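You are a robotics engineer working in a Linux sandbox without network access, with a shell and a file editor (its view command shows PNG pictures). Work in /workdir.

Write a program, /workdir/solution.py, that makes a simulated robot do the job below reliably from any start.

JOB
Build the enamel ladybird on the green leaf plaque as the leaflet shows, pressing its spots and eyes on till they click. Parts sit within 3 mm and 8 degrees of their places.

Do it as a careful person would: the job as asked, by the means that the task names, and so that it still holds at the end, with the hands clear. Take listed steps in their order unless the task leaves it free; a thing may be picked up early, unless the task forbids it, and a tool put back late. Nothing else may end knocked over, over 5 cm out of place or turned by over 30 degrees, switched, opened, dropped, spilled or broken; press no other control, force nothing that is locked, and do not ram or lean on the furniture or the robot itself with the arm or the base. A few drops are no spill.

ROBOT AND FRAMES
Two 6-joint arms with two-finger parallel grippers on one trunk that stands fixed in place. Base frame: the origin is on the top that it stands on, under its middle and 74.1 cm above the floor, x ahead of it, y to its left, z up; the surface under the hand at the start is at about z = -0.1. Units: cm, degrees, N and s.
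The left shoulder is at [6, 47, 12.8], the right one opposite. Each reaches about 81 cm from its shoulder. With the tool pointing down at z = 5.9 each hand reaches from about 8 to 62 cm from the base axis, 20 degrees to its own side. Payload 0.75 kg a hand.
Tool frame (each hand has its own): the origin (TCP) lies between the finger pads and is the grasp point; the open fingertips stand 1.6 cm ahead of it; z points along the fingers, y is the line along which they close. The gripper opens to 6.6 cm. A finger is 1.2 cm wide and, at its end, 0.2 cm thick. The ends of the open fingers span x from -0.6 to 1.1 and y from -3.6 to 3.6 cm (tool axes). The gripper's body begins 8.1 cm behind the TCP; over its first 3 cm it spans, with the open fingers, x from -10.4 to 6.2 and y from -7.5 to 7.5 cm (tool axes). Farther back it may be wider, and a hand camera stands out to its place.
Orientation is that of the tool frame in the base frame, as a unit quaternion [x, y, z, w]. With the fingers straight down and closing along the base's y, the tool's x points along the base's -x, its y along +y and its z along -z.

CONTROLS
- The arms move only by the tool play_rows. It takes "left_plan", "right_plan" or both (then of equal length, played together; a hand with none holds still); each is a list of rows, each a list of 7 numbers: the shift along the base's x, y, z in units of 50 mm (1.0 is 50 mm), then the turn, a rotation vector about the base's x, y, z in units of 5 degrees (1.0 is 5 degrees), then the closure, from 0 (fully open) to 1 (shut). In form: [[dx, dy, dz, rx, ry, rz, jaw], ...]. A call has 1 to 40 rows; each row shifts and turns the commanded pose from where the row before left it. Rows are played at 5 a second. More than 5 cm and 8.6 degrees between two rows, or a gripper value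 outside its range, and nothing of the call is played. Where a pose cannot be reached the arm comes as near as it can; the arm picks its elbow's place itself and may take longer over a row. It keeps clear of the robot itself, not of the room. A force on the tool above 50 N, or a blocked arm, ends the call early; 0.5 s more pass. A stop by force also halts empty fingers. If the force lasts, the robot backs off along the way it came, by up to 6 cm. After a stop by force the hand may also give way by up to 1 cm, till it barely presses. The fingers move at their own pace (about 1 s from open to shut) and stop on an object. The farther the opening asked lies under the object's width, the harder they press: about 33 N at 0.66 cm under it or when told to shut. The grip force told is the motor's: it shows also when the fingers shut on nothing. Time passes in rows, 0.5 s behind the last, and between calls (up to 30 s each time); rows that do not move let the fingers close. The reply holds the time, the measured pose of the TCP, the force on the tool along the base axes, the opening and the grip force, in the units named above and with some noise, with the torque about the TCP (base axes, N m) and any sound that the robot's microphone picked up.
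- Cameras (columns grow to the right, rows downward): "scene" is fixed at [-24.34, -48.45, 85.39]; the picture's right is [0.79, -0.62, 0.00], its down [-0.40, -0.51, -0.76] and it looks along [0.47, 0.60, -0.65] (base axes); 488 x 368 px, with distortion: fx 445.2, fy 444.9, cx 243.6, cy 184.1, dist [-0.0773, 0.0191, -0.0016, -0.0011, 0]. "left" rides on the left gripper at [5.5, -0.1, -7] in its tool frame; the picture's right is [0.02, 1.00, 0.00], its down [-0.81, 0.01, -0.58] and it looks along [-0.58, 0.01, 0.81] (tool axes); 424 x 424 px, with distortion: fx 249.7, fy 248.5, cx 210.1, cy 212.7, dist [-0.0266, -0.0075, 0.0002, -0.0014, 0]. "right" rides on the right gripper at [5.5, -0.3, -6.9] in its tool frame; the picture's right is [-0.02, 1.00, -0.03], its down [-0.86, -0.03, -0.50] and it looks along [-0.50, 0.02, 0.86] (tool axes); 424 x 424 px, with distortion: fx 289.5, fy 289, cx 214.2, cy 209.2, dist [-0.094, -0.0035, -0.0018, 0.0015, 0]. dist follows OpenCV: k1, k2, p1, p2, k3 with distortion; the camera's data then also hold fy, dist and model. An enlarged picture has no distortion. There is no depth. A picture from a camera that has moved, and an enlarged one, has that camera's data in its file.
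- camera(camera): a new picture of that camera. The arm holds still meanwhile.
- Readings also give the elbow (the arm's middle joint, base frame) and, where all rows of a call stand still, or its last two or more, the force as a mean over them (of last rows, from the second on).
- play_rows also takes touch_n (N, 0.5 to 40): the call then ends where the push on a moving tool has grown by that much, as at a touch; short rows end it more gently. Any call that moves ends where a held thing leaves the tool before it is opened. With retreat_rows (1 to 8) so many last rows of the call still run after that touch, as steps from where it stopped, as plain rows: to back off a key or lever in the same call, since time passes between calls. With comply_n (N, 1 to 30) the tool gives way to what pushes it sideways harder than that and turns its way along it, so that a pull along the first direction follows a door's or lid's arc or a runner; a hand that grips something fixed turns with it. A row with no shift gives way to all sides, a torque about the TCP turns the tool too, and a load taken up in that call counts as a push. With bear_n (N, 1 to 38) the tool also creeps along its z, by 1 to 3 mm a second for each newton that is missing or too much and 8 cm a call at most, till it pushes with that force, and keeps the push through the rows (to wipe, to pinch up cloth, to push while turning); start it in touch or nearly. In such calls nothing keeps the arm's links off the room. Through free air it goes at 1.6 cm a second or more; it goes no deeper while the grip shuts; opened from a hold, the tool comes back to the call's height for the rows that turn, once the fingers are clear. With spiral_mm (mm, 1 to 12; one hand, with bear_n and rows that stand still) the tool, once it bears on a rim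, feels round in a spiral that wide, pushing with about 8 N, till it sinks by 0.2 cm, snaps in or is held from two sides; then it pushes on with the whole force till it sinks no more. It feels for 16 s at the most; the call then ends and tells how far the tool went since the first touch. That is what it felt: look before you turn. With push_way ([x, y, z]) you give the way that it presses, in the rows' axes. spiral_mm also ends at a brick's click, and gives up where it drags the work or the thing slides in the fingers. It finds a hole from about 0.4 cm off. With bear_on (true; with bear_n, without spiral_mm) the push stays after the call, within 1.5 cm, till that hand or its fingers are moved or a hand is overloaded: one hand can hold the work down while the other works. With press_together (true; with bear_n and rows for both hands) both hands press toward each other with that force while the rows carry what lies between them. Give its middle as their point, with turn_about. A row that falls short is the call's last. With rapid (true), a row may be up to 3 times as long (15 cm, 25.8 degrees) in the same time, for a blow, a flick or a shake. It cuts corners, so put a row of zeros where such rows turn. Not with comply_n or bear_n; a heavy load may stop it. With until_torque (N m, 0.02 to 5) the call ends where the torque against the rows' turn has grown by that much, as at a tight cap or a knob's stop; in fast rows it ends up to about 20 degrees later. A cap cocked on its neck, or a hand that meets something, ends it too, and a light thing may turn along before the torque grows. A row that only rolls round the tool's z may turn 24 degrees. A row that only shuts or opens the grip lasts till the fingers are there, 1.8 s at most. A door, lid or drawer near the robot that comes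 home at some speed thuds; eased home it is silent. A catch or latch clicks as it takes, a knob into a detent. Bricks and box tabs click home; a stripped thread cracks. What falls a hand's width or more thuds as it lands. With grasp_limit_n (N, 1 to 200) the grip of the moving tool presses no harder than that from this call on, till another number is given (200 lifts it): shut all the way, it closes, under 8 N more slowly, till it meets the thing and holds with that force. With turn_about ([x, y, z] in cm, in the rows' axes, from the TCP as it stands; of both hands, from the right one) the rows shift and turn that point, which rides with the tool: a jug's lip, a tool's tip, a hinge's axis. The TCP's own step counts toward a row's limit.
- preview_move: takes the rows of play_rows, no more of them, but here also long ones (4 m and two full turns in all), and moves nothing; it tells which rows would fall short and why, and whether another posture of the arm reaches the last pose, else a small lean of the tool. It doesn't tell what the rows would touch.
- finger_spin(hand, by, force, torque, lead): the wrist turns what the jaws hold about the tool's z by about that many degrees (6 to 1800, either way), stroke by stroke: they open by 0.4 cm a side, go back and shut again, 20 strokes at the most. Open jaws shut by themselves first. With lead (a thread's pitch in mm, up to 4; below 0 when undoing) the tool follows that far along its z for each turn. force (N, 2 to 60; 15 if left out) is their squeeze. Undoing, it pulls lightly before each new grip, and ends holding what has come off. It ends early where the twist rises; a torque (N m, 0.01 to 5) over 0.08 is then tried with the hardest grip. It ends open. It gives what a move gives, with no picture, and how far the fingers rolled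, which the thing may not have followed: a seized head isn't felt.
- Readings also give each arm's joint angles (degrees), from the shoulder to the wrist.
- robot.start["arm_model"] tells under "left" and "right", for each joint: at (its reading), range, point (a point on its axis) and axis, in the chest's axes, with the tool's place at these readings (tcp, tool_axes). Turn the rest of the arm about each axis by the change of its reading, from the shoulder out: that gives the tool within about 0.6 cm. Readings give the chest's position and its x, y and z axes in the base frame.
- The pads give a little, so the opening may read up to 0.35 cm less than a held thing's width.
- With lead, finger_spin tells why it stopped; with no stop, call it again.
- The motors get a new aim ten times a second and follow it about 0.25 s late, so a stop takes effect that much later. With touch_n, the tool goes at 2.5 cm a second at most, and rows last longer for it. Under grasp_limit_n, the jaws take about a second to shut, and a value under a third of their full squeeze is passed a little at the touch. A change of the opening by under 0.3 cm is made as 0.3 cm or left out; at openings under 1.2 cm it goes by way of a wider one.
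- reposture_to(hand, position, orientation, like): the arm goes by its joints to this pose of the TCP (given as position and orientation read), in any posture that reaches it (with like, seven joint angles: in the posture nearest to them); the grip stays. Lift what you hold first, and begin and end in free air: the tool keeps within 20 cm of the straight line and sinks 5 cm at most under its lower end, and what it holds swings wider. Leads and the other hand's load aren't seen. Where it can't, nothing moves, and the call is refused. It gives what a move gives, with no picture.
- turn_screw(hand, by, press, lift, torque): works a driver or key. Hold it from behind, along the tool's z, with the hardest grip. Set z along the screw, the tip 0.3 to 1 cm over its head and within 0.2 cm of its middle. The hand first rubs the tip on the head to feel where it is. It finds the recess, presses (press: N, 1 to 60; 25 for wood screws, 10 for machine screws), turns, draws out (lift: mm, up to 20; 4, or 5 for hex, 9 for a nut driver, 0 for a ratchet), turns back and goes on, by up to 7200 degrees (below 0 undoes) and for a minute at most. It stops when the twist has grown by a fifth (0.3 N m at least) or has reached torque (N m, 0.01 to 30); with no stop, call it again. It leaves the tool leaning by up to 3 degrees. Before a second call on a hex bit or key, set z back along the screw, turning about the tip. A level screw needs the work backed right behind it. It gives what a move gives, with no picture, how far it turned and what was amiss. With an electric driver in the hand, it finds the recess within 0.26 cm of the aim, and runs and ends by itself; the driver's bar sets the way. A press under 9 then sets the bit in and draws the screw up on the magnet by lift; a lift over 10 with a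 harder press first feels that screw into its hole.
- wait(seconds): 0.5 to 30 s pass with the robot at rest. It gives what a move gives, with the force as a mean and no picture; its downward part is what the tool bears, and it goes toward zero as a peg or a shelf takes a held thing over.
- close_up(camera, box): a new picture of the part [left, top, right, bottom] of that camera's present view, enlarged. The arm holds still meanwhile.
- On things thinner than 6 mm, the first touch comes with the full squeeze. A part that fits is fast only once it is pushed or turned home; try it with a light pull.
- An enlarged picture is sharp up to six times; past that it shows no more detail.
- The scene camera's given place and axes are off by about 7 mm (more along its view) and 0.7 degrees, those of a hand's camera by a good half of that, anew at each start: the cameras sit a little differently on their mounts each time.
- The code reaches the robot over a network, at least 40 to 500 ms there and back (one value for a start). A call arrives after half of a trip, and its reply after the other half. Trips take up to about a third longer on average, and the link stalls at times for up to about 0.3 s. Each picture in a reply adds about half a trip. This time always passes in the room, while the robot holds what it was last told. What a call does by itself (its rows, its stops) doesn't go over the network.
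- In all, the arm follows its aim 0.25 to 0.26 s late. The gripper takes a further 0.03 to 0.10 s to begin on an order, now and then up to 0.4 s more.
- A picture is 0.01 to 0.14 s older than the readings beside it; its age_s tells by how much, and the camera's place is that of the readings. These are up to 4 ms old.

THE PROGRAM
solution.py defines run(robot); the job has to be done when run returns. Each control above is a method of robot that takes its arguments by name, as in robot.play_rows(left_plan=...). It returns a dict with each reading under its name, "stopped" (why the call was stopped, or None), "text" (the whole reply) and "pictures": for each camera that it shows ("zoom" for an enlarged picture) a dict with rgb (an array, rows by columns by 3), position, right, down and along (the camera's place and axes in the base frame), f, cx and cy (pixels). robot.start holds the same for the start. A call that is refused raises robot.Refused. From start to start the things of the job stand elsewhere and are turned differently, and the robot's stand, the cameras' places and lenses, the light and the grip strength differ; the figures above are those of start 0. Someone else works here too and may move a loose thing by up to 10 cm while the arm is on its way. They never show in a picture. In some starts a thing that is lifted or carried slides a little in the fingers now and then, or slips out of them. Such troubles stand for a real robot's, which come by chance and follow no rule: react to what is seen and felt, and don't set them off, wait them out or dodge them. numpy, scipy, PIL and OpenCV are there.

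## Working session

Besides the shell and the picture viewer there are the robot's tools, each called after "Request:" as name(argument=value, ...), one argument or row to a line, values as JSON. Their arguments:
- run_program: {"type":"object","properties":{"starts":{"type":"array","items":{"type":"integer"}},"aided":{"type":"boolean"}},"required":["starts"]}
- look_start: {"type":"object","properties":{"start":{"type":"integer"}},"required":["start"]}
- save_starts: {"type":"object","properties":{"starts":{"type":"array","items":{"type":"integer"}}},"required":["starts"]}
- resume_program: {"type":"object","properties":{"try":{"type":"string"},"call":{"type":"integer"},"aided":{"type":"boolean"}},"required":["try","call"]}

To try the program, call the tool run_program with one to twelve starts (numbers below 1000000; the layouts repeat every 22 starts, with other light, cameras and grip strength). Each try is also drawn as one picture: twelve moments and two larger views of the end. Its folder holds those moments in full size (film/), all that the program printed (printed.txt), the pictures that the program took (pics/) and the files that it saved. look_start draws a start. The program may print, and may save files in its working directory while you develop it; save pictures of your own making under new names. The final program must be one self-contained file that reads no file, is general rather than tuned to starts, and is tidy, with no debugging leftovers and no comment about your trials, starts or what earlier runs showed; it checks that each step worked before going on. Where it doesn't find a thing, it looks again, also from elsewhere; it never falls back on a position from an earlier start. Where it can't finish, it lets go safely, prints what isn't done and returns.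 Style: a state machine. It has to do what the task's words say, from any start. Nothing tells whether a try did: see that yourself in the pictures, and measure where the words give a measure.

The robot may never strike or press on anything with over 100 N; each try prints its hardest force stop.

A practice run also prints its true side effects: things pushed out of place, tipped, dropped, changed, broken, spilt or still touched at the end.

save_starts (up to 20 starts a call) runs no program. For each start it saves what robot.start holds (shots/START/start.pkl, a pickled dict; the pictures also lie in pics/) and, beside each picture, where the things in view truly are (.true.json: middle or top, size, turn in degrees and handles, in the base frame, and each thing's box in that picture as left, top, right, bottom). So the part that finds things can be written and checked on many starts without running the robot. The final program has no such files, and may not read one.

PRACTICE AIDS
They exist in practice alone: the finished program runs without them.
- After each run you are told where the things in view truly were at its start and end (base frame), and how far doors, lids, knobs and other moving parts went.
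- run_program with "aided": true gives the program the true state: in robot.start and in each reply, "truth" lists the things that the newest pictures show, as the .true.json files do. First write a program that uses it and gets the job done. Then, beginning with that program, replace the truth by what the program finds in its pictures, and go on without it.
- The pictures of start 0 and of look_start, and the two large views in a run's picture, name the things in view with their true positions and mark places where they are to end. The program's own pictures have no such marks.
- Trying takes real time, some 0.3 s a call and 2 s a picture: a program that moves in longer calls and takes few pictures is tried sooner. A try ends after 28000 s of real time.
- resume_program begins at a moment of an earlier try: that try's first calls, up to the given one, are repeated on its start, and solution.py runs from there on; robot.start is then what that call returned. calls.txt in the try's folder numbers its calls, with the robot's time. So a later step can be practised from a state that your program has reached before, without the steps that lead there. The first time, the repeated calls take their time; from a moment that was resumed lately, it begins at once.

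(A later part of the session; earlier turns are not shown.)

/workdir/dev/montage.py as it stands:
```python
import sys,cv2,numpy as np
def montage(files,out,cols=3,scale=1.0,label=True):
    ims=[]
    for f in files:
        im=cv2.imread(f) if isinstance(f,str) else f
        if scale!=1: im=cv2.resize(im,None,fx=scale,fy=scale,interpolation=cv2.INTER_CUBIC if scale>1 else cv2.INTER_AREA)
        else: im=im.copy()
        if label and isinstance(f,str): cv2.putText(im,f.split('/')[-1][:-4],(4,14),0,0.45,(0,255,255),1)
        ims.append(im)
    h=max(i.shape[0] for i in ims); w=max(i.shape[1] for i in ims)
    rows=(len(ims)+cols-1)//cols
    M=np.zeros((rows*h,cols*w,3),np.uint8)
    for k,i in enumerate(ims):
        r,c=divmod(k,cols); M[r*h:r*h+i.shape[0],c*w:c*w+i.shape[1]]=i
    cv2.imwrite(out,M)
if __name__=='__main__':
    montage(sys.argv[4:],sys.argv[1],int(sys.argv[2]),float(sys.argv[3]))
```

```bash
cd /workdir && cat dev/build.sh dev/tw_drop.py dev/trace.py dev/t16.py dev/t17.py dev/ed.py; ls; ls runs* | tail -30
```

```text
#!/bin/bash
# build.sh [tweak files...]: traced build
cd /workdir; cat src/*.py dev/trace.py "$@" > solution.py; mkdir -p /tmp/smoke; cd /tmp/smoke; python3 /workdir/solution.py
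def tweak(job):
    seed=int(abs(job.robot.start['left_position'][0])*100+abs(job.robot.start['left_force'][0])*10); rng=np.random.default_rng(seed); done=set(); fit=Job.fit
    mode=seed%2
    job.todo=[ALL[i] for i in ((0,3,4,6,8,9,10,11) if mode else (8,9,11,12,13,16,18,19))]
    print('DROPS mode',mode,end=' ')
    def dropping(job):
        if job.seat in done or (not mode and not job.seat.kind.round): return fit(job)
        done.add(job.seat); b=job.bench; H=b.hover(b.plaque@b.fitting(job.seat,job.grip)[1]@job.grip.pose); G=pose((*rng.uniform(-3,3,2),0))@H
        G=moved(job.arm.hand,gap(job.arm.hand,G)*min(1,rng.uniform(.2,1.3))*[1,1,1,0,0,0])
        b.travel(job.arm,G if job.arm.chain.solve(G) is not None and b.room(G)>1 else H); say('DROP'); print('DROP',ALL.index(job.seat),end=': ')
        job.arm.jaw=0.; job.arm.play([[.7,.7,0,0,0,0]]*2); job.arm.open_to(0)
        return job.slipped
    Job.fit=dropping
    give_up=Job.give_up
    def skip(job):
        give_up(job); print('FAILED',ALL.index(job.seat))
        if len(job.todo)<2 or not(job.seat.kind.round or job.seat.kind.limb): return job.finish
        job.todo.pop(0); return job.choose
    Job.give_up=skip


# ======== development tracing
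import pickle,time,sys,os
np.set_printoptions(precision=2,suppress=True,linewidth=200)
LOG=[]; TR=open('trace.txt','w'); T0=time.time(); os.makedirs('ov',exist_ok=True)
def say(*a): print(*a,file=TR,flush=True)
class Spy:
    def __init__(s,r): s.r=r; s.start=r.start; s.Refused=r.Refused; s.last={}; s.n=0
    def __getattr__(s,n):
        def f(**k):
            s.last=getattr(s.r,n)(**k); s.n+=1
            if s.last.get('stopped'): say('  STOP',s.n,s.last['stopped']); print('STOP',s.n,s.last['stopped'])
            for l in s.last['text'].split('\n'):
                if any(w in l.lower() for w in('sound','click','thud','heard','out of reach')): say('  SOUND',s.n,l)
            return s.last
        return f
_look=Arm.look
def look(arm,*a,**k):
    p=_look(arm,*a,**k); p.n=arm.robot.n+1; b=JOB.bench
    LOG.append(dict(tag=sys._getframe(1).f_code.co_name,state=STATE,n=p.n,cam=arm.side,f=p.f,cx=p.middle[0]+.5,cy=p.middle[1]+.5,position=p.told[:3,3],right=p.told[:3,0],down=p.told[:3,1],along=p.told[:3,2],
        angles=p.angles,camera=p.camera,opening=arm.opening,mount=arm.mount,truth=arm.robot.last.get('truth'),plaque=b.plaque,size=b.size,table=b.table,
        seated=[ALL.index(s) for s in b.seated],seat=ALL.index(JOB.seat) if JOB.todo else None,held=JOB.held,grip=JOB.grip and JOB.grip.pose,loose=[(q.kind.name,q.pose,q.score) for q in b.loose],cast=b.casts.get(arm.side),
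        kind=JOB.part and JOB.part.kind.name,pose=JOB.part and JOB.part.pose))
    return p
Arm.look=look
ALL=[s for st in STEPS for s in st]; STATE=''
_init=Fit.__init__
def init(fit,*a,**k):
    _init(fit,*a,**k); fr=sys._getframe(1); names=[]
    while fr: names.append(fr.f_code.co_name); fr=fr.f_back
    if 'find_parts' in names or 'search_plaque' in names or 'fit_fallen' in names or STATE in('prepare','calibrate'): return
    who=[n for n in names if n not in('sight','fit_part','fit_either_way','<genexpr>','<listcomp>')][0]; p=fit.pictures[0]; T=fit.place(fit.x)[0]
    if who=='inspect' and len(fit.solids)<9: say(f'  #{p.n} inspect1 sup {fit.support:.2f}/{fit.count} x',fit.x); return
    say(f'  #{p.n} {who} sup {fit.support:.2f}/{fit.count} x',fit.x)
    im=(255*(p.rgb[:,:,::-1]/255.)**.75).astype(np.uint8).copy()
    for u in np.round(p.project(apply(T,outline_samples(fit.solids,T,p,fit.screens[0],5)[0]))).astype(int): im[u[1],u[0]]=(255,255,0)
    cv2.putText(im,f'{p.n} {who} {fit.support:.2f}',(4,14),0,0.5,(0,255,255),1); cv2.imwrite(f'ov/{p.n:04d}{who}.png',im)
Fit.__init__=init
_lower=Arm.lower
def lower(arm,point,goal,gate,*a,**k):
    E=[]; f0=arm.follow
    def fol(*a,**k):
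        E.append(apply(arm.hand,point)-goal); return f0(*a,**k)
    arm.follow=fol; H=arm.hand
    try: r=_lower(arm,point,goal,gate,*a,**k)
    finally: del arm.follow
    E.append(apply(arm.hand,point)-goal)
    say(f'  lower gate {gate:.2f}:',' '.join(f'{norm(e[:2])*100:.0f}@{e[2]*100:.0f}' for e in E),'turned',gap(H,arm.hand)[3:],f'stretch {arm.chain.stretch(arm.hand):.0f}')
    return r
Arm.lower=lower
_push=Arm.push
def push(arm,b):
    H=arm.hand; r=_push(arm,b); say('  push',b,gap(H,arm.hand)[:3],arm.force,arm.opening); return r
_wig=Arm.wiggle
def wig(arm,*a):
    H=arm.hand; _wig(arm,*a); say('  WIGGLE',gap(H,arm.hand))
Arm.wiggle=wig
Arm.push=push
_open=Arm.open_to
def open_to(arm,w,**k):
    H=arm.hand; _open(arm,w,**k)
    if w==0 or STATE=='release': say(f'  jaws {w:.2f} ->',arm.opening,gap(H,arm.hand))
Arm.open_to=open_to
def traced(name):
    f=getattr(Job,name)
    def g(job):
        global STATE; STATE=name; b=job.bench
        say(f'[{job.robot.n}] {time.time()-T0:.0f}s {name}',(ALL.index(job.seat),job.seat.kind.name) if job.todo else '')
        if name in ODD: print(job.robot.n,name,job.todo and ALL.index(job.seat),end='; ')
        r=f(job)
        if name=='calibrate': say(job.calibration.x,(job.calibration._misses(job.calibration.x)**2).sum(1).round(0))
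        if name in('survey','relocate','search'): say('  ',len(b.fixed)-6,[f'{p.kind.name} {p.middle[0]:.0f},{p.middle[1]:.0f} {p.score:.2f}' for p in sorted(b.loose,key=lambda p:p.kind.name)])
        if name=='choose' and r==job.pick: say('  ',job.arm.side,job.part.middle,f'yaw {yaw_of(job.grip.on(job.part.pose)):.0f} grip {yaw_of(job.grip.pose):.0f} tilt {tilt_of(job.grip.pose):.0f} at {job.grip.pose[:3,3]} skew {job.grip.skew} open {job.grip.opening:.1f}',None if job.aside is None else job.aside[:2,3])
        return r
    g.__name__=name; setattr(Job,name,g)
USUAL='prepare find_plaque calibrate survey choose pick lay_aside fit press release check finish report inspect tick_off'.split()
ODD=[n for n,f in vars(Job).items() if callable(f) and n[0]!='_' and n not in USUAL+['run','tried','after_trouble']]
for _n in USUAL+ODD:
    if hasattr(Job,_n): traced(_n)
_ff=fit_fallen
def fit_fallen(suspect,eye,pictures,table,things):
    t=time.time(); r=_ff(suspect,eye,pictures,table,things); T=[(t['centre'],t['tilt']) for t in JOB.robot.last.get('truth') or [] if r.kind.name in t['name'] and norm(t['centre']-r.middle)<3]
    say(f'  #{pictures[0].n} fallen {suspect.score:.2f} {r.score:.2f}',r.middle,f'tilt {tilt_of(r.pose):.0f} truth',T,f'{time.time()-t:.0f}s')
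    LOG[-1]['fallen']=dict(kind=r.kind.name,suspect=suspect.pose,eye=eye,ns=[p.n for p in pictures],result=r.pose,score=r.score,truth=T); ims=[]
    for p in pictures:
        im=(255*(p.rgb[:,:,::-1]/255.)**.75).astype(np.uint8).copy(); W=inv(p.camera)@r.placed
        for u in np.round(p.project(apply(W,outline_samples(r.kind.solids,W,p,(),4)[0]))).astype(int): im[u[1],u[0]]=(255,255,0)
        cv2.putText(im,f'{p.n} {r.score:.2f}',(4,14),0,0.5,(0,255,255),1); ims.append(im)
    cv2.imwrite(f'ov/{pictures[0].n:04d}fallen.png',np.hstack(ims))
    return r
def tweak(job): pass
def run(robot):
    global JOB
    robot=Spy(robot); JOB=Job(robot); tweak(JOB)
    try: JOB.run()
    finally:
        st=dict(robot.start); st['pictures']={k:{a:b for a,b in v.items() if a!='rgb'} for k,v in st['pictures'].items()}
        pickle.dump({'start':st,'log':LOG},open('log.pkl','wb')); print(f'{time.time()-T0:.0f}s real')
from lib import *
for f in sorted(glob.glob('/workdir/runs/0*_start*/log.pkl')):
    run,st=f.split('/')[-2].split('_start')
    if int(run) not in map(int,sys.argv[1:]): continue
    d=load(int(run),st); L=[r for r in d['log'] if 'fallen' in r]
    for r in L:
        F=r['fallen']; P=[pic(q) for q in d['log'] if q['n'] in F['ns']]; kind=K[F['kind']]
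        things=[s.at(r['plaque']@scaling(r['size'])) for s in PLAQUE+[x for i in r['seated'] for x in ALL[i].solids]]
        for kind in [kind]+[EYE]*(st=='120'):
            p=fit_fallen(Part(kind,F['suspect'],r['size'],1),F['eye'],P,r['table'],things)
            print(run,st,F['ns'][0],kind.name,[q.side[0] for q in P],round(F['score'],2),round(p.score,2),p.middle.round(1),round(tilt_of(p.pose)),F['truth'],[int(has_colour(kind,q,inv(q.camera)@p.placed,q.rec['cast'],True)) for q in P])
from lib import *
d=load(22,132); job=rebuild(d,1246); b=job.bench; arm=b.left
print(arm.chain.range, arm.chain.wrist)
part=[q for q in b.loose if q.kind is SPOT][0]; print(part.middle); things=b.things(part)
C=collections.Counter(); out=[]
for g in b.rough_grips(part):
    hand=g.on(part.pose); fingers, gripper = apply(hand, finger_points(g.opening)), apply(hand, GRIPPER)
    tips = clearance(things, fingers, 0.5)
    body = min(clearance(b.fixed + things, gripper, 3), gripper[:, 2].min() - b.table, clearance(b.fixed, apply(b.hover(hand), GRIPPER), 3))
    j=arm.chain.solve(hand); j2=arm.chain.solve(b.hover(hand))
    C[bool(tips>.1),bool(body>.8),j is not None,j2 is not None]+=1
    if j is not None: out.append((round(yaw_of(hand)),round(tilt_of(hand)),round(hand[2,3]-b.table,2),round(tips,2),round(body,1),round(arm.chain.stretch(hand),1),j.round(),j2 is not None))
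print(C)
for o in out[::6][:40]: print(*o)
def sub(f,a,b,n=1):
    p=f if '/' in f else f'/workdir/src/{f}'; s=open(p).read(); assert s.count(a)==n or (n==0 and a in s),(f,a,s.count(a)); open(p,'w').write(s.replace(a,b))
def between(f,a,b,new):
    p=f if '/' in f else f'/workdir/src/{f}'; s=open(p).read(); i=s.index(a); j=s.index(b,i+1) if b else len(s); open(p,'w').write(s[:i]+new+s[j:])
__pycache__
dev
pics
runs
shots
solution.py
src
start0
view
021_start120
021_start121
021_start122
021_start123
021_start124
021_start125
021_start126
022_start109
022_start118
022_start127
022_start129
022_start130
022_start132
022_start133
022_start134
022_start136
022_start138
022_start139
022_start150
023_start136
024_start132
024_start133
024_start135
024_start136
024_start137
024_start138
024_start139
024_start141
024_start143
024_start144
```

```bash
cd /workdir && cp -r src dev/src_024 && cat src/*.py > solution.py && for s in 132 133 135 136 137 138 139 141 143 144; do echo "== $s"; head -c 900 runs/024_start$s/printed.txt; echo; done; cat dev/lib.py
```

```text
== 132
DROPS mode 0 178 follow_plaque 8; DROP 12: 411 slipped 12; 412 lost 12; 412 find_fallen 12; 455 find_fallen 12; DROP 13: 586 slipped 13; 587 lost 13; 587 find_fallen 13; 645 relocate 16; DROP 16: 701 slipped 16; 702 lost 16; 702 find_fallen 16; DROP 18: 823 slipped 18; 824 lost 18; 824 find_fallen 18; DROP 19: 946 slipped 19; 947 lost 19; 947 find_fallen 19; 1233s real

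== 133
DROPS mode 0 274 relocate 9; DROP 12: 457 slipped 12; 458 lost 12; 458 find_fallen 12; DROP 13: 582 slipped 13; 583 lost 13; 583 find_fallen 13; DROP 16: 701 slipped 16; 702 lost 16; 702 find_fallen 16; 732 relocate 16; 737 find_fallen 16; 779 find_fallen 16; 836 press_top 16; DROP 18: 885 slipped 18; 886 lost 18; 886 find_fallen 18; 980 press_top 18; DROP 19: 1077 slipped 19; 1078 lost 19; 1078 find_fallen 19; 1242 search 19; 1277 search 19; 1310 search 19; 1344 search 19; 1344 give_up 19; FAILED 19
Not done: 1 x eye still to be fitted.
1767s real

== 135
DROPS mode 1 DROP 0: 180 slipped 0; 181 lost 0; 181 find_fallen 0; DROP 3: 326 slipped 3; 327 lost 3; 327 find_fallen 3; 368 find_fallen 3; 467 find_fallen 4; 513 find_fallen 4; 559 find_fallen 4; 606 find_fallen 4; 651 find_fallen 4; 702 find_fallen 4; 749 find_fallen 4; DROP 4: 780 slipped 4; 781 lost 4; 781 find_fallen 4; 846 relocate 4; 851 find_fallen 4; 913 relocate 4; 918 find_fallen 4; DROP 6: 1026 slipped 6; 1027 lost 6; 1027 find_fallen 6; DROP 8: 1151 slipped 8; 1152 lost 8; 1152 find_fallen 8; DROP 9: 1280 slipped 9; 1281 lost 9; 1281 find_fallen 9; DROP 10: 1407 slipped 10; 1408 lost 10; 1408 find_fallen 10; DROP 11: 1541 slipped 11; 1542 lost 11; 1542 find_fallen 11; 1554 search 11; 1588 search 11; 1620 search 11; 1652 search 11; 1652 give_up 11; FAILED 11
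Not done: 1 x head still to be fitted.
1918s real

== 136
DROPS mode 1 DROP 0: 178 slipped 0; 179 lost 0; 179 find_fallen 0; DROP 3: 250 slipped 3; 251 lost 3; 251 find_fallen 3; 300 find_fallen 3; 389 find_fallen 4; 432 find_fallen 4; 476 find_fallen 4; 521 find_fallen 4; 557 find_fallen 4; DROP 4: 598 slipped 4; 599 lost 4; 599 find_fallen 4; 881 slipped 4; DROP 6: 985 slipped 6; 986 lost 6; 986 find_fallen 6; DROP 8: 1113 slipped 8; 1114 lost 8; 1114 find_fallen 8; DROP 9: 1235 slipped 9; 1236 lost 9; 1236 find_fallen 9; 1295 find_fallen 4; 1350 slipped 4; 1389 slipped 4; 1442 slipped 4; 1501 slipped 4; STOP 1556 stopped in row 1 (left hand): the force on the tool passed its limit at 50 N (the readings are from after the stop); the commanded pose is now the measured one
1558 slipped 4; 1617 slipped 4; STOP 1686 stopped in row 1 (left hand): the force on the tool passed its limit at 50 N (the readings are from after the stop); the commanded p
== 137
DROPS mode 1 DROP 0: 172 slipped 0; 173 lost 0; 173 find_fallen 0; DROP 3: 293 slipped 3; 294 lost 3; 294 find_fallen 3; 341 find_fallen 3; 436 find_fallen 4; 477 find_fallen 4; 518 find_fallen 4; 566 find_fallen 4; 610 find_fallen 4; 653 find_fallen 4; 698 find_fallen 4; 749 find_fallen 4; DROP 4: 788 slipped 4; 789 lost 4; 789 find_fallen 4; DROP 6: 867 slipped 6; 868 lost 6; 868 find_fallen 6; 878 search 6; DROP 8: 1064 slipped 8; 1065 lost 8; 1065 find_fallen 8; DROP 9: 1194 slipped 9; 1195 lost 9; 1195 find_fallen 9; DROP 10: 1321 slipped 10; 1322 lost 10; 1322 find_fallen 10; 1512 search 10; 1547 search 10; 1580 search 10; 1618 search 10; 1618 give_up 10; FAILED 10
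Not done: 1 x collar still to be fitted.
Not done: 1 x head still to be fitted.
1835s real

== 138
DROPS mode 1 DROP 0: 171 slipped 0; 172 lost 0; 172 find_fallen 0; DROP 3: 281 slipped 3; 282 lost 3; 282 find_fallen 3; 323 find_fallen 3; 401 find_fallen 4; 450 find_fallen 4; 500 find_fallen 4; 542 find_fallen 4; 588 find_fallen 4; 635 find_fallen 4; 680 find_fallen 4; 724 find_fallen 4; 764 find_fallen 4; DROP 4: 800 slipped 4; 801 lost 4; 801 find_fallen 4; DROP 6: 877 slipped 6; 878 lost 6; 878 find_fallen 6; DROP 8: 1085 slipped 8; 1086 lost 8; 1086 find_fallen 8; DROP 9: 1172 slipped 9; 1173 lost 9; 1173 find_fallen 9; DROP 10: 1294 slipped 10; 1295 lost 10; 1295 find_fallen 10; DROP 11: 1428 slipped 11; 1429 lost 11; 1429 find_fallen 11; 1596s real

== 139
DROPS mode 0 157 relocate 8; DROP 12: 388 slipped 12; 389 lost 12; 389 find_fallen 12; 481 press_top 12; DROP 13: 531 slipped 13; 532 lost 13; 532 find_fallen 13; 634 press_top 13; DROP 16: 738 slipped 16; 739 lost 16; 739 find_fallen 16; 787 find_fallen 16; 848 press_top 16; DROP 18: 897 slipped 18; 898 lost 18; 898 find_fallen 18; DROP 19: 1049 slipped 19; 1050 lost 19; 1050 find_fallen 19; 1143 press_top 19; 1549s real

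== 141
DROPS mode 1 DROP 0: 185 slipped 0; 186 lost 0; 186 find_fallen 0; DROP 3: 310 slipped 3; 311 lost 3; 311 find_fallen 3; DROP 4: 432 slipped 4; 433 lost 4; 433 find_fallen 4; DROP 6: 550 slipped 6; 551 lost 6; 551 find_fallen 6; 600 find_fallen 6; DROP 8: 737 slipped 8; 738 lost 8; 738 find_fallen 8; DROP 9: 872 slipped 9; 873 lost 9; 873 find_fallen 9; DROP 10: 994 slipped 10; 995 lost 10; 995 find_fallen 10; DROP 11: 1131 slipped 11; 1132 lost 11; 1132 find_fallen 11; 1185s real

== 143
DROPS mode 1 DROP 0: 179 slipped 0; 180 lost 0; 180 find_fallen 0; DROP 3: 270 slipped 3; 271 lost 3; 271 find_fallen 3; 354 find_fallen 4; 402 find_fallen 4; 450 find_fallen 4; 489 find_fallen 4; 538 find_fallen 4; 580 find_fallen 4; 627 find_fallen 4; 672 find_fallen 4; 723 find_fallen 4; 774 find_fallen 4; DROP 4: 817 slipped 4; 818 lost 4; 818 find_fallen 4; 863 find_fallen 4; 909 find_fallen 4; 952 find_fallen 4; 997 find_fallen 4; 1046 find_fallen 4; 1099 find_fallen 4; 1148 find_fallen 4; 1195 find_fallen 4; 1250 find_fallen 4; 1260 give_up 4; FAILED 4
DROP 6: 1293 slipped 6; 1294 lost 6; 1294 find_fallen 6; 1304 search 6; DROP 8: 1449 slipped 8; 1450 lost 8; 1450 find_fallen 8; DROP 9: 1586 slipped 9; 1587 lost 9; 1587 find_fallen 9; DROP 10: 1733 slipped 10; 1734 lost 10; 1734 find_fallen 10; 1914 search 10; 1950 search 10; 1985 search 10; 2017 search 10; 2017 give_up 10; FAILED
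== 144
DROPS mode 1 DROP 0: 182 slipped 0; 183 lost 0; 183 find_fallen 0; DROP 3: 292 slipped 3; 293 lost 3; 293 find_fallen 3; DROP 4: 454 slipped 4; 455 lost 4; 455 find_fallen 4; DROP 6: 543 slipped 6; 544 lost 6; 544 find_fallen 6; DROP 8: 668 slipped 8; 669 lost 8; 669 find_fallen 8; DROP 9: 781 slipped 9; 782 lost 9; 782 find_fallen 9; DROP 10: 903 slipped 10; 904 lost 10; 904 find_fallen 10; DROP 11: 1022 slipped 11; 1023 lost 11; 1023 find_fallen 11; 1105s real

import glob,sys,pickle,time
sys.path.insert(0,'/workdir/dev')
for _f in sorted(glob.glob('/workdir/src/*.py')):
    exec(compile(open(_f).read(),_f,'exec'))
from montage import montage
np.set_printoptions(precision=3,suppress=True,linewidth=170)
def draw(pic,items,scale=1,text=''):
    im=cv2.resize(pic.rgb[:,:,::-1],None,fx=scale,fy=scale,interpolation=cv2.INTER_CUBIC).copy()
    cols=[(255,0,255),(255,255,0),(0,255,255),(0,0,255)]
    for k,it in enumerate(items):
        solids,placed=it[:2]
        pts,w=outline_samples(solids,placed,pic,it[2] if len(it)>2 else (),spacing=4/scale)
        for u in pic.project(apply(placed,pts)):
            u=np.round((u+.5)*scale-.5).astype(int); im[u[1],u[0]]=cols[k%4]
    if text: cv2.putText(im,text,(4,14),0,0.45,(0,255,255),1)
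    return im
def load(run):
    return pickle.load(open(glob.glob(f'/workdir/runs/{run:03d}_*')[0]+'/log.pkl','rb'))
def load(run,start='*'):
    f=glob.glob(f'/workdir/runs/{run:03d}_start{start}')[0]; d=pickle.load(open(f+'/log.pkl','rb')); d['dir']=f
    files=sorted(glob.glob(f+'/pics/*_zoom.png'),key=lambda x:int(x.split('/')[-1].split('_')[0]))
    for r,x in zip([r for r in d['log'] if 'f' in r],files): r['file']=x
    return d
def plot(series,w=600,h=300,text=''):
    im=np.full((h,w,3),255,np.uint8); A=np.vstack([np.c_[x,y] for x,y in series]); lo,hi=A.min(0),A.max(0)+1e-9
    for (x,y),c in zip(series,[(0,0,0),(0,0,255),(255,0,0),(0,160,0),(200,0,200),(0,160,200)]):
        u=(np.c_[x,y]-lo)/(hi-lo)*[w-20,-(h-30)]+[10,h-10]
        cv2.polylines(im,[u.astype(np.int32)],False,c,1,cv2.LINE_AA)
        for p in u.astype(int): cv2.circle(im,tuple(map(int,p)),2,c,-1)
    cv2.putText(im,f'{text} x {lo[0]:.2f}..{hi[0]:.2f} y {lo[1]:.2f}..{hi[1]:.2f}',(4,14),0,0.45,(0,0,0),1)
    return im
def pics(d,tag,test=lambda r:True,final=True):
    import re
    end=[r for r in d['log'] if r['tag']=='end']; out=[]
    ch={s:Chain(d['start'],s) for s in('left','right')}
    for r in d['log']:
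        if 'f' in r and re.search(tag,r['tag']) and test(r):
            p=Picture(r if 'rgb' in r else dict(r,rgb=cv2.imread(r['file'])[:,:,::-1])); p.side=r['cam']; p.n=r.get('n'); p.rec=r; p.angles=r['angles']; p.opening=r['opening']; p.camera=r['camera']; M=r['mount']
            if end and final:
                M=end[0]['mounts'][r['cam']]; p.camera=ch[r['cam']].forward(p.angles+end[0]['offsets'][r['cam']])@M
            p.fingers=(finger_solids(p.opening),inv(M),.12); out.append(p)
    return out
def truth(d):
    T={}
    for r in [d['start']]+d['log']:
        for t in r.get('truth') or []: T[(t['name'],)+tuple(t['centre'][:2])]=t
    return list(T.values())
class Dummy:
    Refused=RuntimeError
    def preview_move(s,**k): return dict(text='')
    def __init__(s,d):
        s.start=dict(d['start']); s.start['pictures']={k:dict(v,rgb=np.zeros((8,8,3),np.uint8)) for k,v in s.start['pictures'].items()}
ALL=[s for st in STEPS for s in st]
def rebuild(d,n=1e9):
    """Job with its bench as after the survey (and scans up to call n)."""
    job=Job(Dummy(d)); b=job.bench; r=[r for r in d['log'] if r['n']<=n][-1]
    b.table,b.size,b.plaque=r['table'],r['size'],r['plaque']; b.seated=[ALL[i] for i in r['seated']]; job.todo=[s for s in ALL if s not in b.seated]
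    for a in b.arms: a.mount=[r for r in d['log'] if r['cam']==a.side][-1]['mount']
    b.fixed+=boards(pics(d,'survey'),b.table)
    K={k.name:k for k in KINDS}
    if 'loose' in r: b.loose=[Part(K[k],w,b.size,s) for k,w,s in r['loose']]; return job
    for p in pics(d,'view',lambda r:r['state']=='survey'):
        mid=on_plane(p,np.array([212.,212]),b.table); b.casts[p.side]=p.rec['cast']
        for q in find_parts(p,KINDS,b.size,b.table,mid,p.rec['cast']):
            if not b.on_plaque(q) and clearance(b.fixed,q.middle[None])>0 and not any(map(q.clashes,b.loose)): b.loose.append(q)
    return job
def pic(r):
    p=Picture(dict(r,rgb=cv2.imread(r['file'])[:,:,::-1])); p.side=r['cam']; p.n=r['n']; p.rec=r; p.camera=r['camera']; p.opening=r['opening']
    p.fingers=(finger_solids(p.opening),inv(r['mount']),.12); return p
K={k.name:k for k in KINDS}
```

```bash
cd /workdir && cat src/50_calibration.py src/65_boards.py
```

```text
# ---------------------------------------------------------------- calibration on the plaque

def on_plane(picture, pixels, z):
    """Where the rays through these pixels meet the level z."""
    rays = picture.ray(pixels) @ picture.camera[:3, :3].T
    eye = picture.camera[:3, 3]
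    return eye + rays * (z - eye[2]) / np.minimum(rays[..., 2:], -0.05)


def sight(solids, picture, placed, spread, screens=(), slack=0.0, blur=0.12):
    """Fits all six freedoms of the solids' pose in one picture."""
    fit = Fit(solids, [picture], lambda x: [placed @ pose(x[:3], x[3:])], spread, [screens], slack, blur)
    fit.placed = fit.place(fit.x)[0]
    return fit


def sight_fingers(pictures, mount):
    """Fits the hand's pose before its camera to pictures of the fingers at several openings."""
    def place(x):
        return [inv(mount) @ pose(x[:3], x[3:6]) @ np.diag([1.0, side, 1, 1])
                @ pose((0, picture.opening / 2 + 0.06 + x[6], 0)) for picture in pictures for side in (1, -1)]

    tips = [finger(pictures[0].opening / 2 + 0.06, side, 3.0) for side in (1, -1)]
    mount = inv(sight(tips, pictures[0], inv(mount), (0.6, 0.6, 0.6, 0.01, 0.01, 0.01), (), 1.3, 0.25).placed)
    fit = Fit([finger(0, 1, 3.0)], [picture for picture in pictures for _ in range(2)], place,
              (1, 1, 1, 0.3, 0.3, 0.3, 0.1), blur=0.2)
    fit.placed = inv(mount) @ pose(fit.x[:3], fit.x[3:6])
    fit.information = inv(inv(fit.information)[:6, :6] + np.diag([0.01] * 3 + [3] * 3) ** 2)
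    return fit


def plaque_guesses(picture, table):
    """Poses of the green ovals of about the leaf's size, along the oval or along what is on it."""
    colour = cv2.GaussianBlur(picture.rgb, (0, 0), 1.0) + 12.0
    red, green, blue = np.moveaxis(colour / np.median(colour / colour[..., 1:2], (0, 1)), 2, 0)
    greenness = np.log(green / red) * (green > blue)
    for least in (0.3, 0.15, 0.45):
        mask = cv2.morphologyEx((greenness > least).astype(np.uint8), cv2.MORPH_OPEN, np.ones((5, 5)))
        for contour in cv2.findContours(mask, cv2.RETR_EXTERNAL, cv2.CHAIN_APPROX_SIMPLE)[0]:
            outline = on_plane(picture, cv2.convexHull(contour)[:, 0], table + LEAF_TOP)[:, :2]
            m = cv2.moments(outline.astype(np.float32))
            if not 280 < m["m00"] < 700:
                continue
            inside = cv2.fillConvexPoly(np.zeros_like(mask), cv2.convexHull(contour), 1)
            warm = cv2.morphologyEx(inside * (greenness < 0.05) * (red > 1.15 * blue), cv2.MORPH_OPEN, np.ones((7, 7)))
            if warm.sum() < 50:
                continue
            body = on_plane(picture, np.argwhere(warm)[:, ::-1], table + BODY_TOP)[:, :2]
            for spread in (np.cov(body.T), [[m["mu20"], m["mu11"]], [m["mu11"], m["mu02"]]]):
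                axis = np.linalg.eigh(spread)[1][:, 1]
                for half in (0, 180):
                    yield flat(m["m10"] / m["m00"], m["m01"] / m["m00"], table,
                               np.degrees(np.arctan2(axis[1], axis[0])) + half)


def search_plaque(picture, solids, table, size):
    """The best fit of the plaque, with what is built on it, anywhere in the picture; or None."""
    best = None
    for guess in plaque_guesses(picture, table):
        fit = sight(solids, picture, inv(picture.camera) @ guess @ scaling(size),
                    (2, 2, 3, 4, 4, 8), [picture.fingers], 1.5, 0.8)
        fit = sight(solids, picture, fit.placed, (2, 2, 3, 4, 4, 8), [picture.fingers], 0, 0.4)
        if fit.support > (best.support if best else 0.55) and fit.count > 100:
            best = fit
    return best


class Calibration:
    """Joint offsets and camera mounts of both arms, with the table's height and the kit's size.

    They are solved from sightings of the plaque and of each hand's own fingers.
    """

    ARM_SPREAD = [0.7, 1, 1, 3, 3, 3, 0.6, 0.6, 0.6, 0.4, 0.4, 0.4]

    def __init__(self, arms):
        self.arms, self.fingers, self.plaques = arms, [], []
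        self.expected = np.r_[np.zeros(25), 1.0, 0, 0, 0]
        self.spread = np.r_[self.ARM_SPREAD * 2, 0.8, 0.05, 30, 30, 90]
        self.x = self.expected.copy()

    table = property(lambda self: self.x[24])
    size = property(lambda self: self.x[25])
    plaque = property(lambda self: flat(*self.x[26:28], self.table, self.x[28]))

    @property
    def agreeing(self):
        """How many sightings of the plaque bear the solution out."""
        return ((self._misses(self.x)[len(self.fingers):] ** 2).sum(1) < 150).sum()

    def _own(self, x, arm):
        own = x[12 * self.arms.index(arm):][:12]
        return own[:6], arm.told_mount @ pose(own[6:9], own[9:])

    def begin(self, plaque):
        """Starts afresh with the plaque about here."""
        self.plaques = []
        self.expected[26:] = *plaque[:2, 3], yaw_of(plaque)
        self.x = self.expected.copy()

    def add_fingers(self, arm, fit):
        self._add(self.fingers, lambda x: self._own(x, arm)[1] @ fit.placed, fit)

    def add_plaque(self, arm, picture, fit):
        seen = scaling(1 / norm(fit.placed[:3, 0])) @ fit.placed

        def error(x):
            offsets, mount = self._own(x, arm)
            plaque = flat(x[26], x[27], x[24], x[28]) @ scaling(x[25])
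            return inv(plaque) @ arm.chain.forward(picture.angles + offsets) @ mount @ scaling(x[25]) @ seen

        self._add(self.plaques, error, fit)

    def _add(self, sightings, error, fit):
        floor = np.diag([0.015] * 3 + [0.03] * 3) ** 2
        sightings.append((error, np.linalg.cholesky(inv(inv(fit.information) + floor)).T))
        for tolerance in (1e4, 60, 25):
            misses = self._misses(self.x)
            rows = np.stack([(self._misses(self.x + step) - misses).ravel()
                             for step in np.eye(len(self.x)) * 1e-4], -1) / 1e-4
            weights = np.repeat(1 / (1 + (misses ** 2).sum(1) / tolerance), 6)
            prior = self.spread ** -2
            self.x = self.x - np.linalg.solve((rows.T * weights) @ rows + np.diag(prior),
                                              (rows.T * weights) @ misses.ravel() + prior * (self.x - self.expected))
        for arm in self.arms:
            arm.offsets, arm.mount = self._own(self.x, arm)

    def _misses(self, x):
        return np.array([root @ gap(np.eye(4), error(x)) for error, root in self.fingers + self.plaques])


def viewpoint(arm, target, distance, turn):
    """The hand's pose, turned so, from which the camera has the target clear of the fingers."""
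    camera = pose(turn=turn) @ arm.mount
    return pose(target - apply(camera, rot((19, 0, 0)) @ [0, 0, distance]), turn)


def varied_postures(arm, target, count):
    """Postures with a view of the target that differ as much as they can."""
    chance, postures = np.random.default_rng(0), []
    for _ in range(3000):
        turn = rot([*chance.uniform(-32, 32, 2), 0]) @ rot((0, 0, chance.uniform(-180, 180)))
        hand = viewpoint(arm, target, chance.uniform(20, 42), turn)
        sightline = (hand @ arm.mount)[:3, 3] - target
        if hand[2, 3] > target[2] + 12 and sightline[2] > 0.72 * norm(sightline) \
                and apply(hand, GRIPPER)[:, 0].max() < target[0] + 14 and tilt_of(hand) < 36:
            joints = arm.chain.solve(hand)
            if joints is not None and abs(joints[3]) < 50:
                postures.append(joints)
                if len(postures) == 70:
                    break
    chosen = [arm.joints]
    for _ in range(min(count, len(postures))):
        chosen.append(max(postures, key=lambda joints: norm((joints - chosen) * [2, 2, 1.5, 1, 1, 0.4]).min()))
    return sorted(chosen[1:], key=lambda joints: joints[5])


def standing_points(pictures, z):
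    """Printed marks well above the table, located from pairs of pictures."""
    sift = cv2.SIFT_create(contrastThreshold=0.02)
    marks = []
    for picture in pictures:
        keys, codes = sift.detectAndCompute(cv2.cvtColor(picture.rgb, cv2.COLOR_RGB2GRAY), None)
        if len(keys):
            rays = picture.ray([key.pt for key in keys]) @ picture.camera[:3, :3].T
            marks.append((picture.camera[:3, 3], rays / norm(rays)[:, None], codes))
    points = [np.empty((0, 3))]
    for (eye, rays, codes), (other, other_rays, other_codes) in itertools.combinations(marks, 2):
        pairs = [m for m in cv2.BFMatcher(crossCheck=True).match(codes, other_codes) if m.distance < 220]
        a, b = rays[[m.queryIdx for m in pairs]], other_rays[[m.trainIdx for m in pairs]]
        across = np.cross(a, b)
        sine = norm(across) + 1e-9
        depth = (np.cross(other - eye, b) * across).sum(1) / sine ** 2
        good = (sine > 0.12) & (abs(across @ (other - eye)) < 0.2 * sine) & (depth > 14) & (depth < 70)
        points.append((eye + a * depth[:, None])[good])
    points = np.vstack(points)
    return points[points[:, 2] > z + 4]


def board_edge(pictures, face, mark, way):
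    """How far across a board's face goes: to the strongest step in colour just beyond its last mark."""
    across = mark + way * np.arange(-1.5, 7, 0.2)
    grid = apply(face, np.stack(np.broadcast_arrays(0, across, np.arange(1, 14, 0.5)[:, None]), -1))
    steps = np.zeros(len(across) - 4)
    for picture in pictures:
        pixels = picture.project(apply(inv(picture.camera), grid))
        pixels = pixels[picture.shows(pixels).all(1)]
        if len(pixels) > 4:
            tone = cv2.blur(picture.sample(pixels), (3, 1))
            steps += np.median(norm(tone[:, 4:] - tone[:, :-4]) * (tone[:, 4:] < tone[:, :-4]).any(2), 0)
    return across[2 + steps.argmax()] + 0.5 * way if steps.max() > 10 else mark + 3 * way


def boards(pictures, z):
    """Leaning boards with print on them, such as the leaflet: each as a solid with what is behind it."""
    chance, points, found = np.random.default_rng(0), standing_points(pictures, z), []
    while len(points) > 25:
        best = np.zeros(len(points), bool)
        for a, b, c in points[chance.integers(len(points), size=(600, 3))]:
            normal = np.cross(b - a, c - a)
            if norm(normal) > 10 and abs(normal[2]) < 0.7 * norm(normal):
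                on = (abs((points - a) @ normal) < 0.5 * norm(normal)) & (norm(points - a) < 35)
                best = on if on.sum() > best.sum() else best
        if best.sum() < 25:
            break
        middle = points[best].mean(0)
        normal = np.linalg.svd(points[best] - middle, full_matrices=False)[2][2]
        normal *= np.sign(normal[:2] @ middle[:2])
        face = flat(*middle, np.degrees(np.arctan2(normal[1], normal[0])))
        face[:2, 2] = -normal[:2] * normal[2] / norm(normal[:2]) ** 2       # its z runs up the slope
        face = face @ pose((0, 0, z - middle[2]))
        marks = apply(inv(face), points[abs((points - middle) @ normal) < 0.7])
        across = np.sort(marks[:, 1])
        across = max(np.split(across, np.flatnonzero(np.diff(across) > 10) + 1), key=len)
        sides = board_edge(pictures, face, across[0], -1), board_edge(pictures, face, across[-1], 1)
        top = max(np.percentile(marks[:, 2], 98) + 4, 0.65 * (sides[1] - sides[0]))
        found.append(Solid(apply(face, np.vstack([level(box(0, 2 + (top - height) * norm(face[:2, 2]), *sides), height)
                                                  for height in (0, top)]))))
        points = points[(found[-1].distance(points) > 3) & ~best]
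    return found
```

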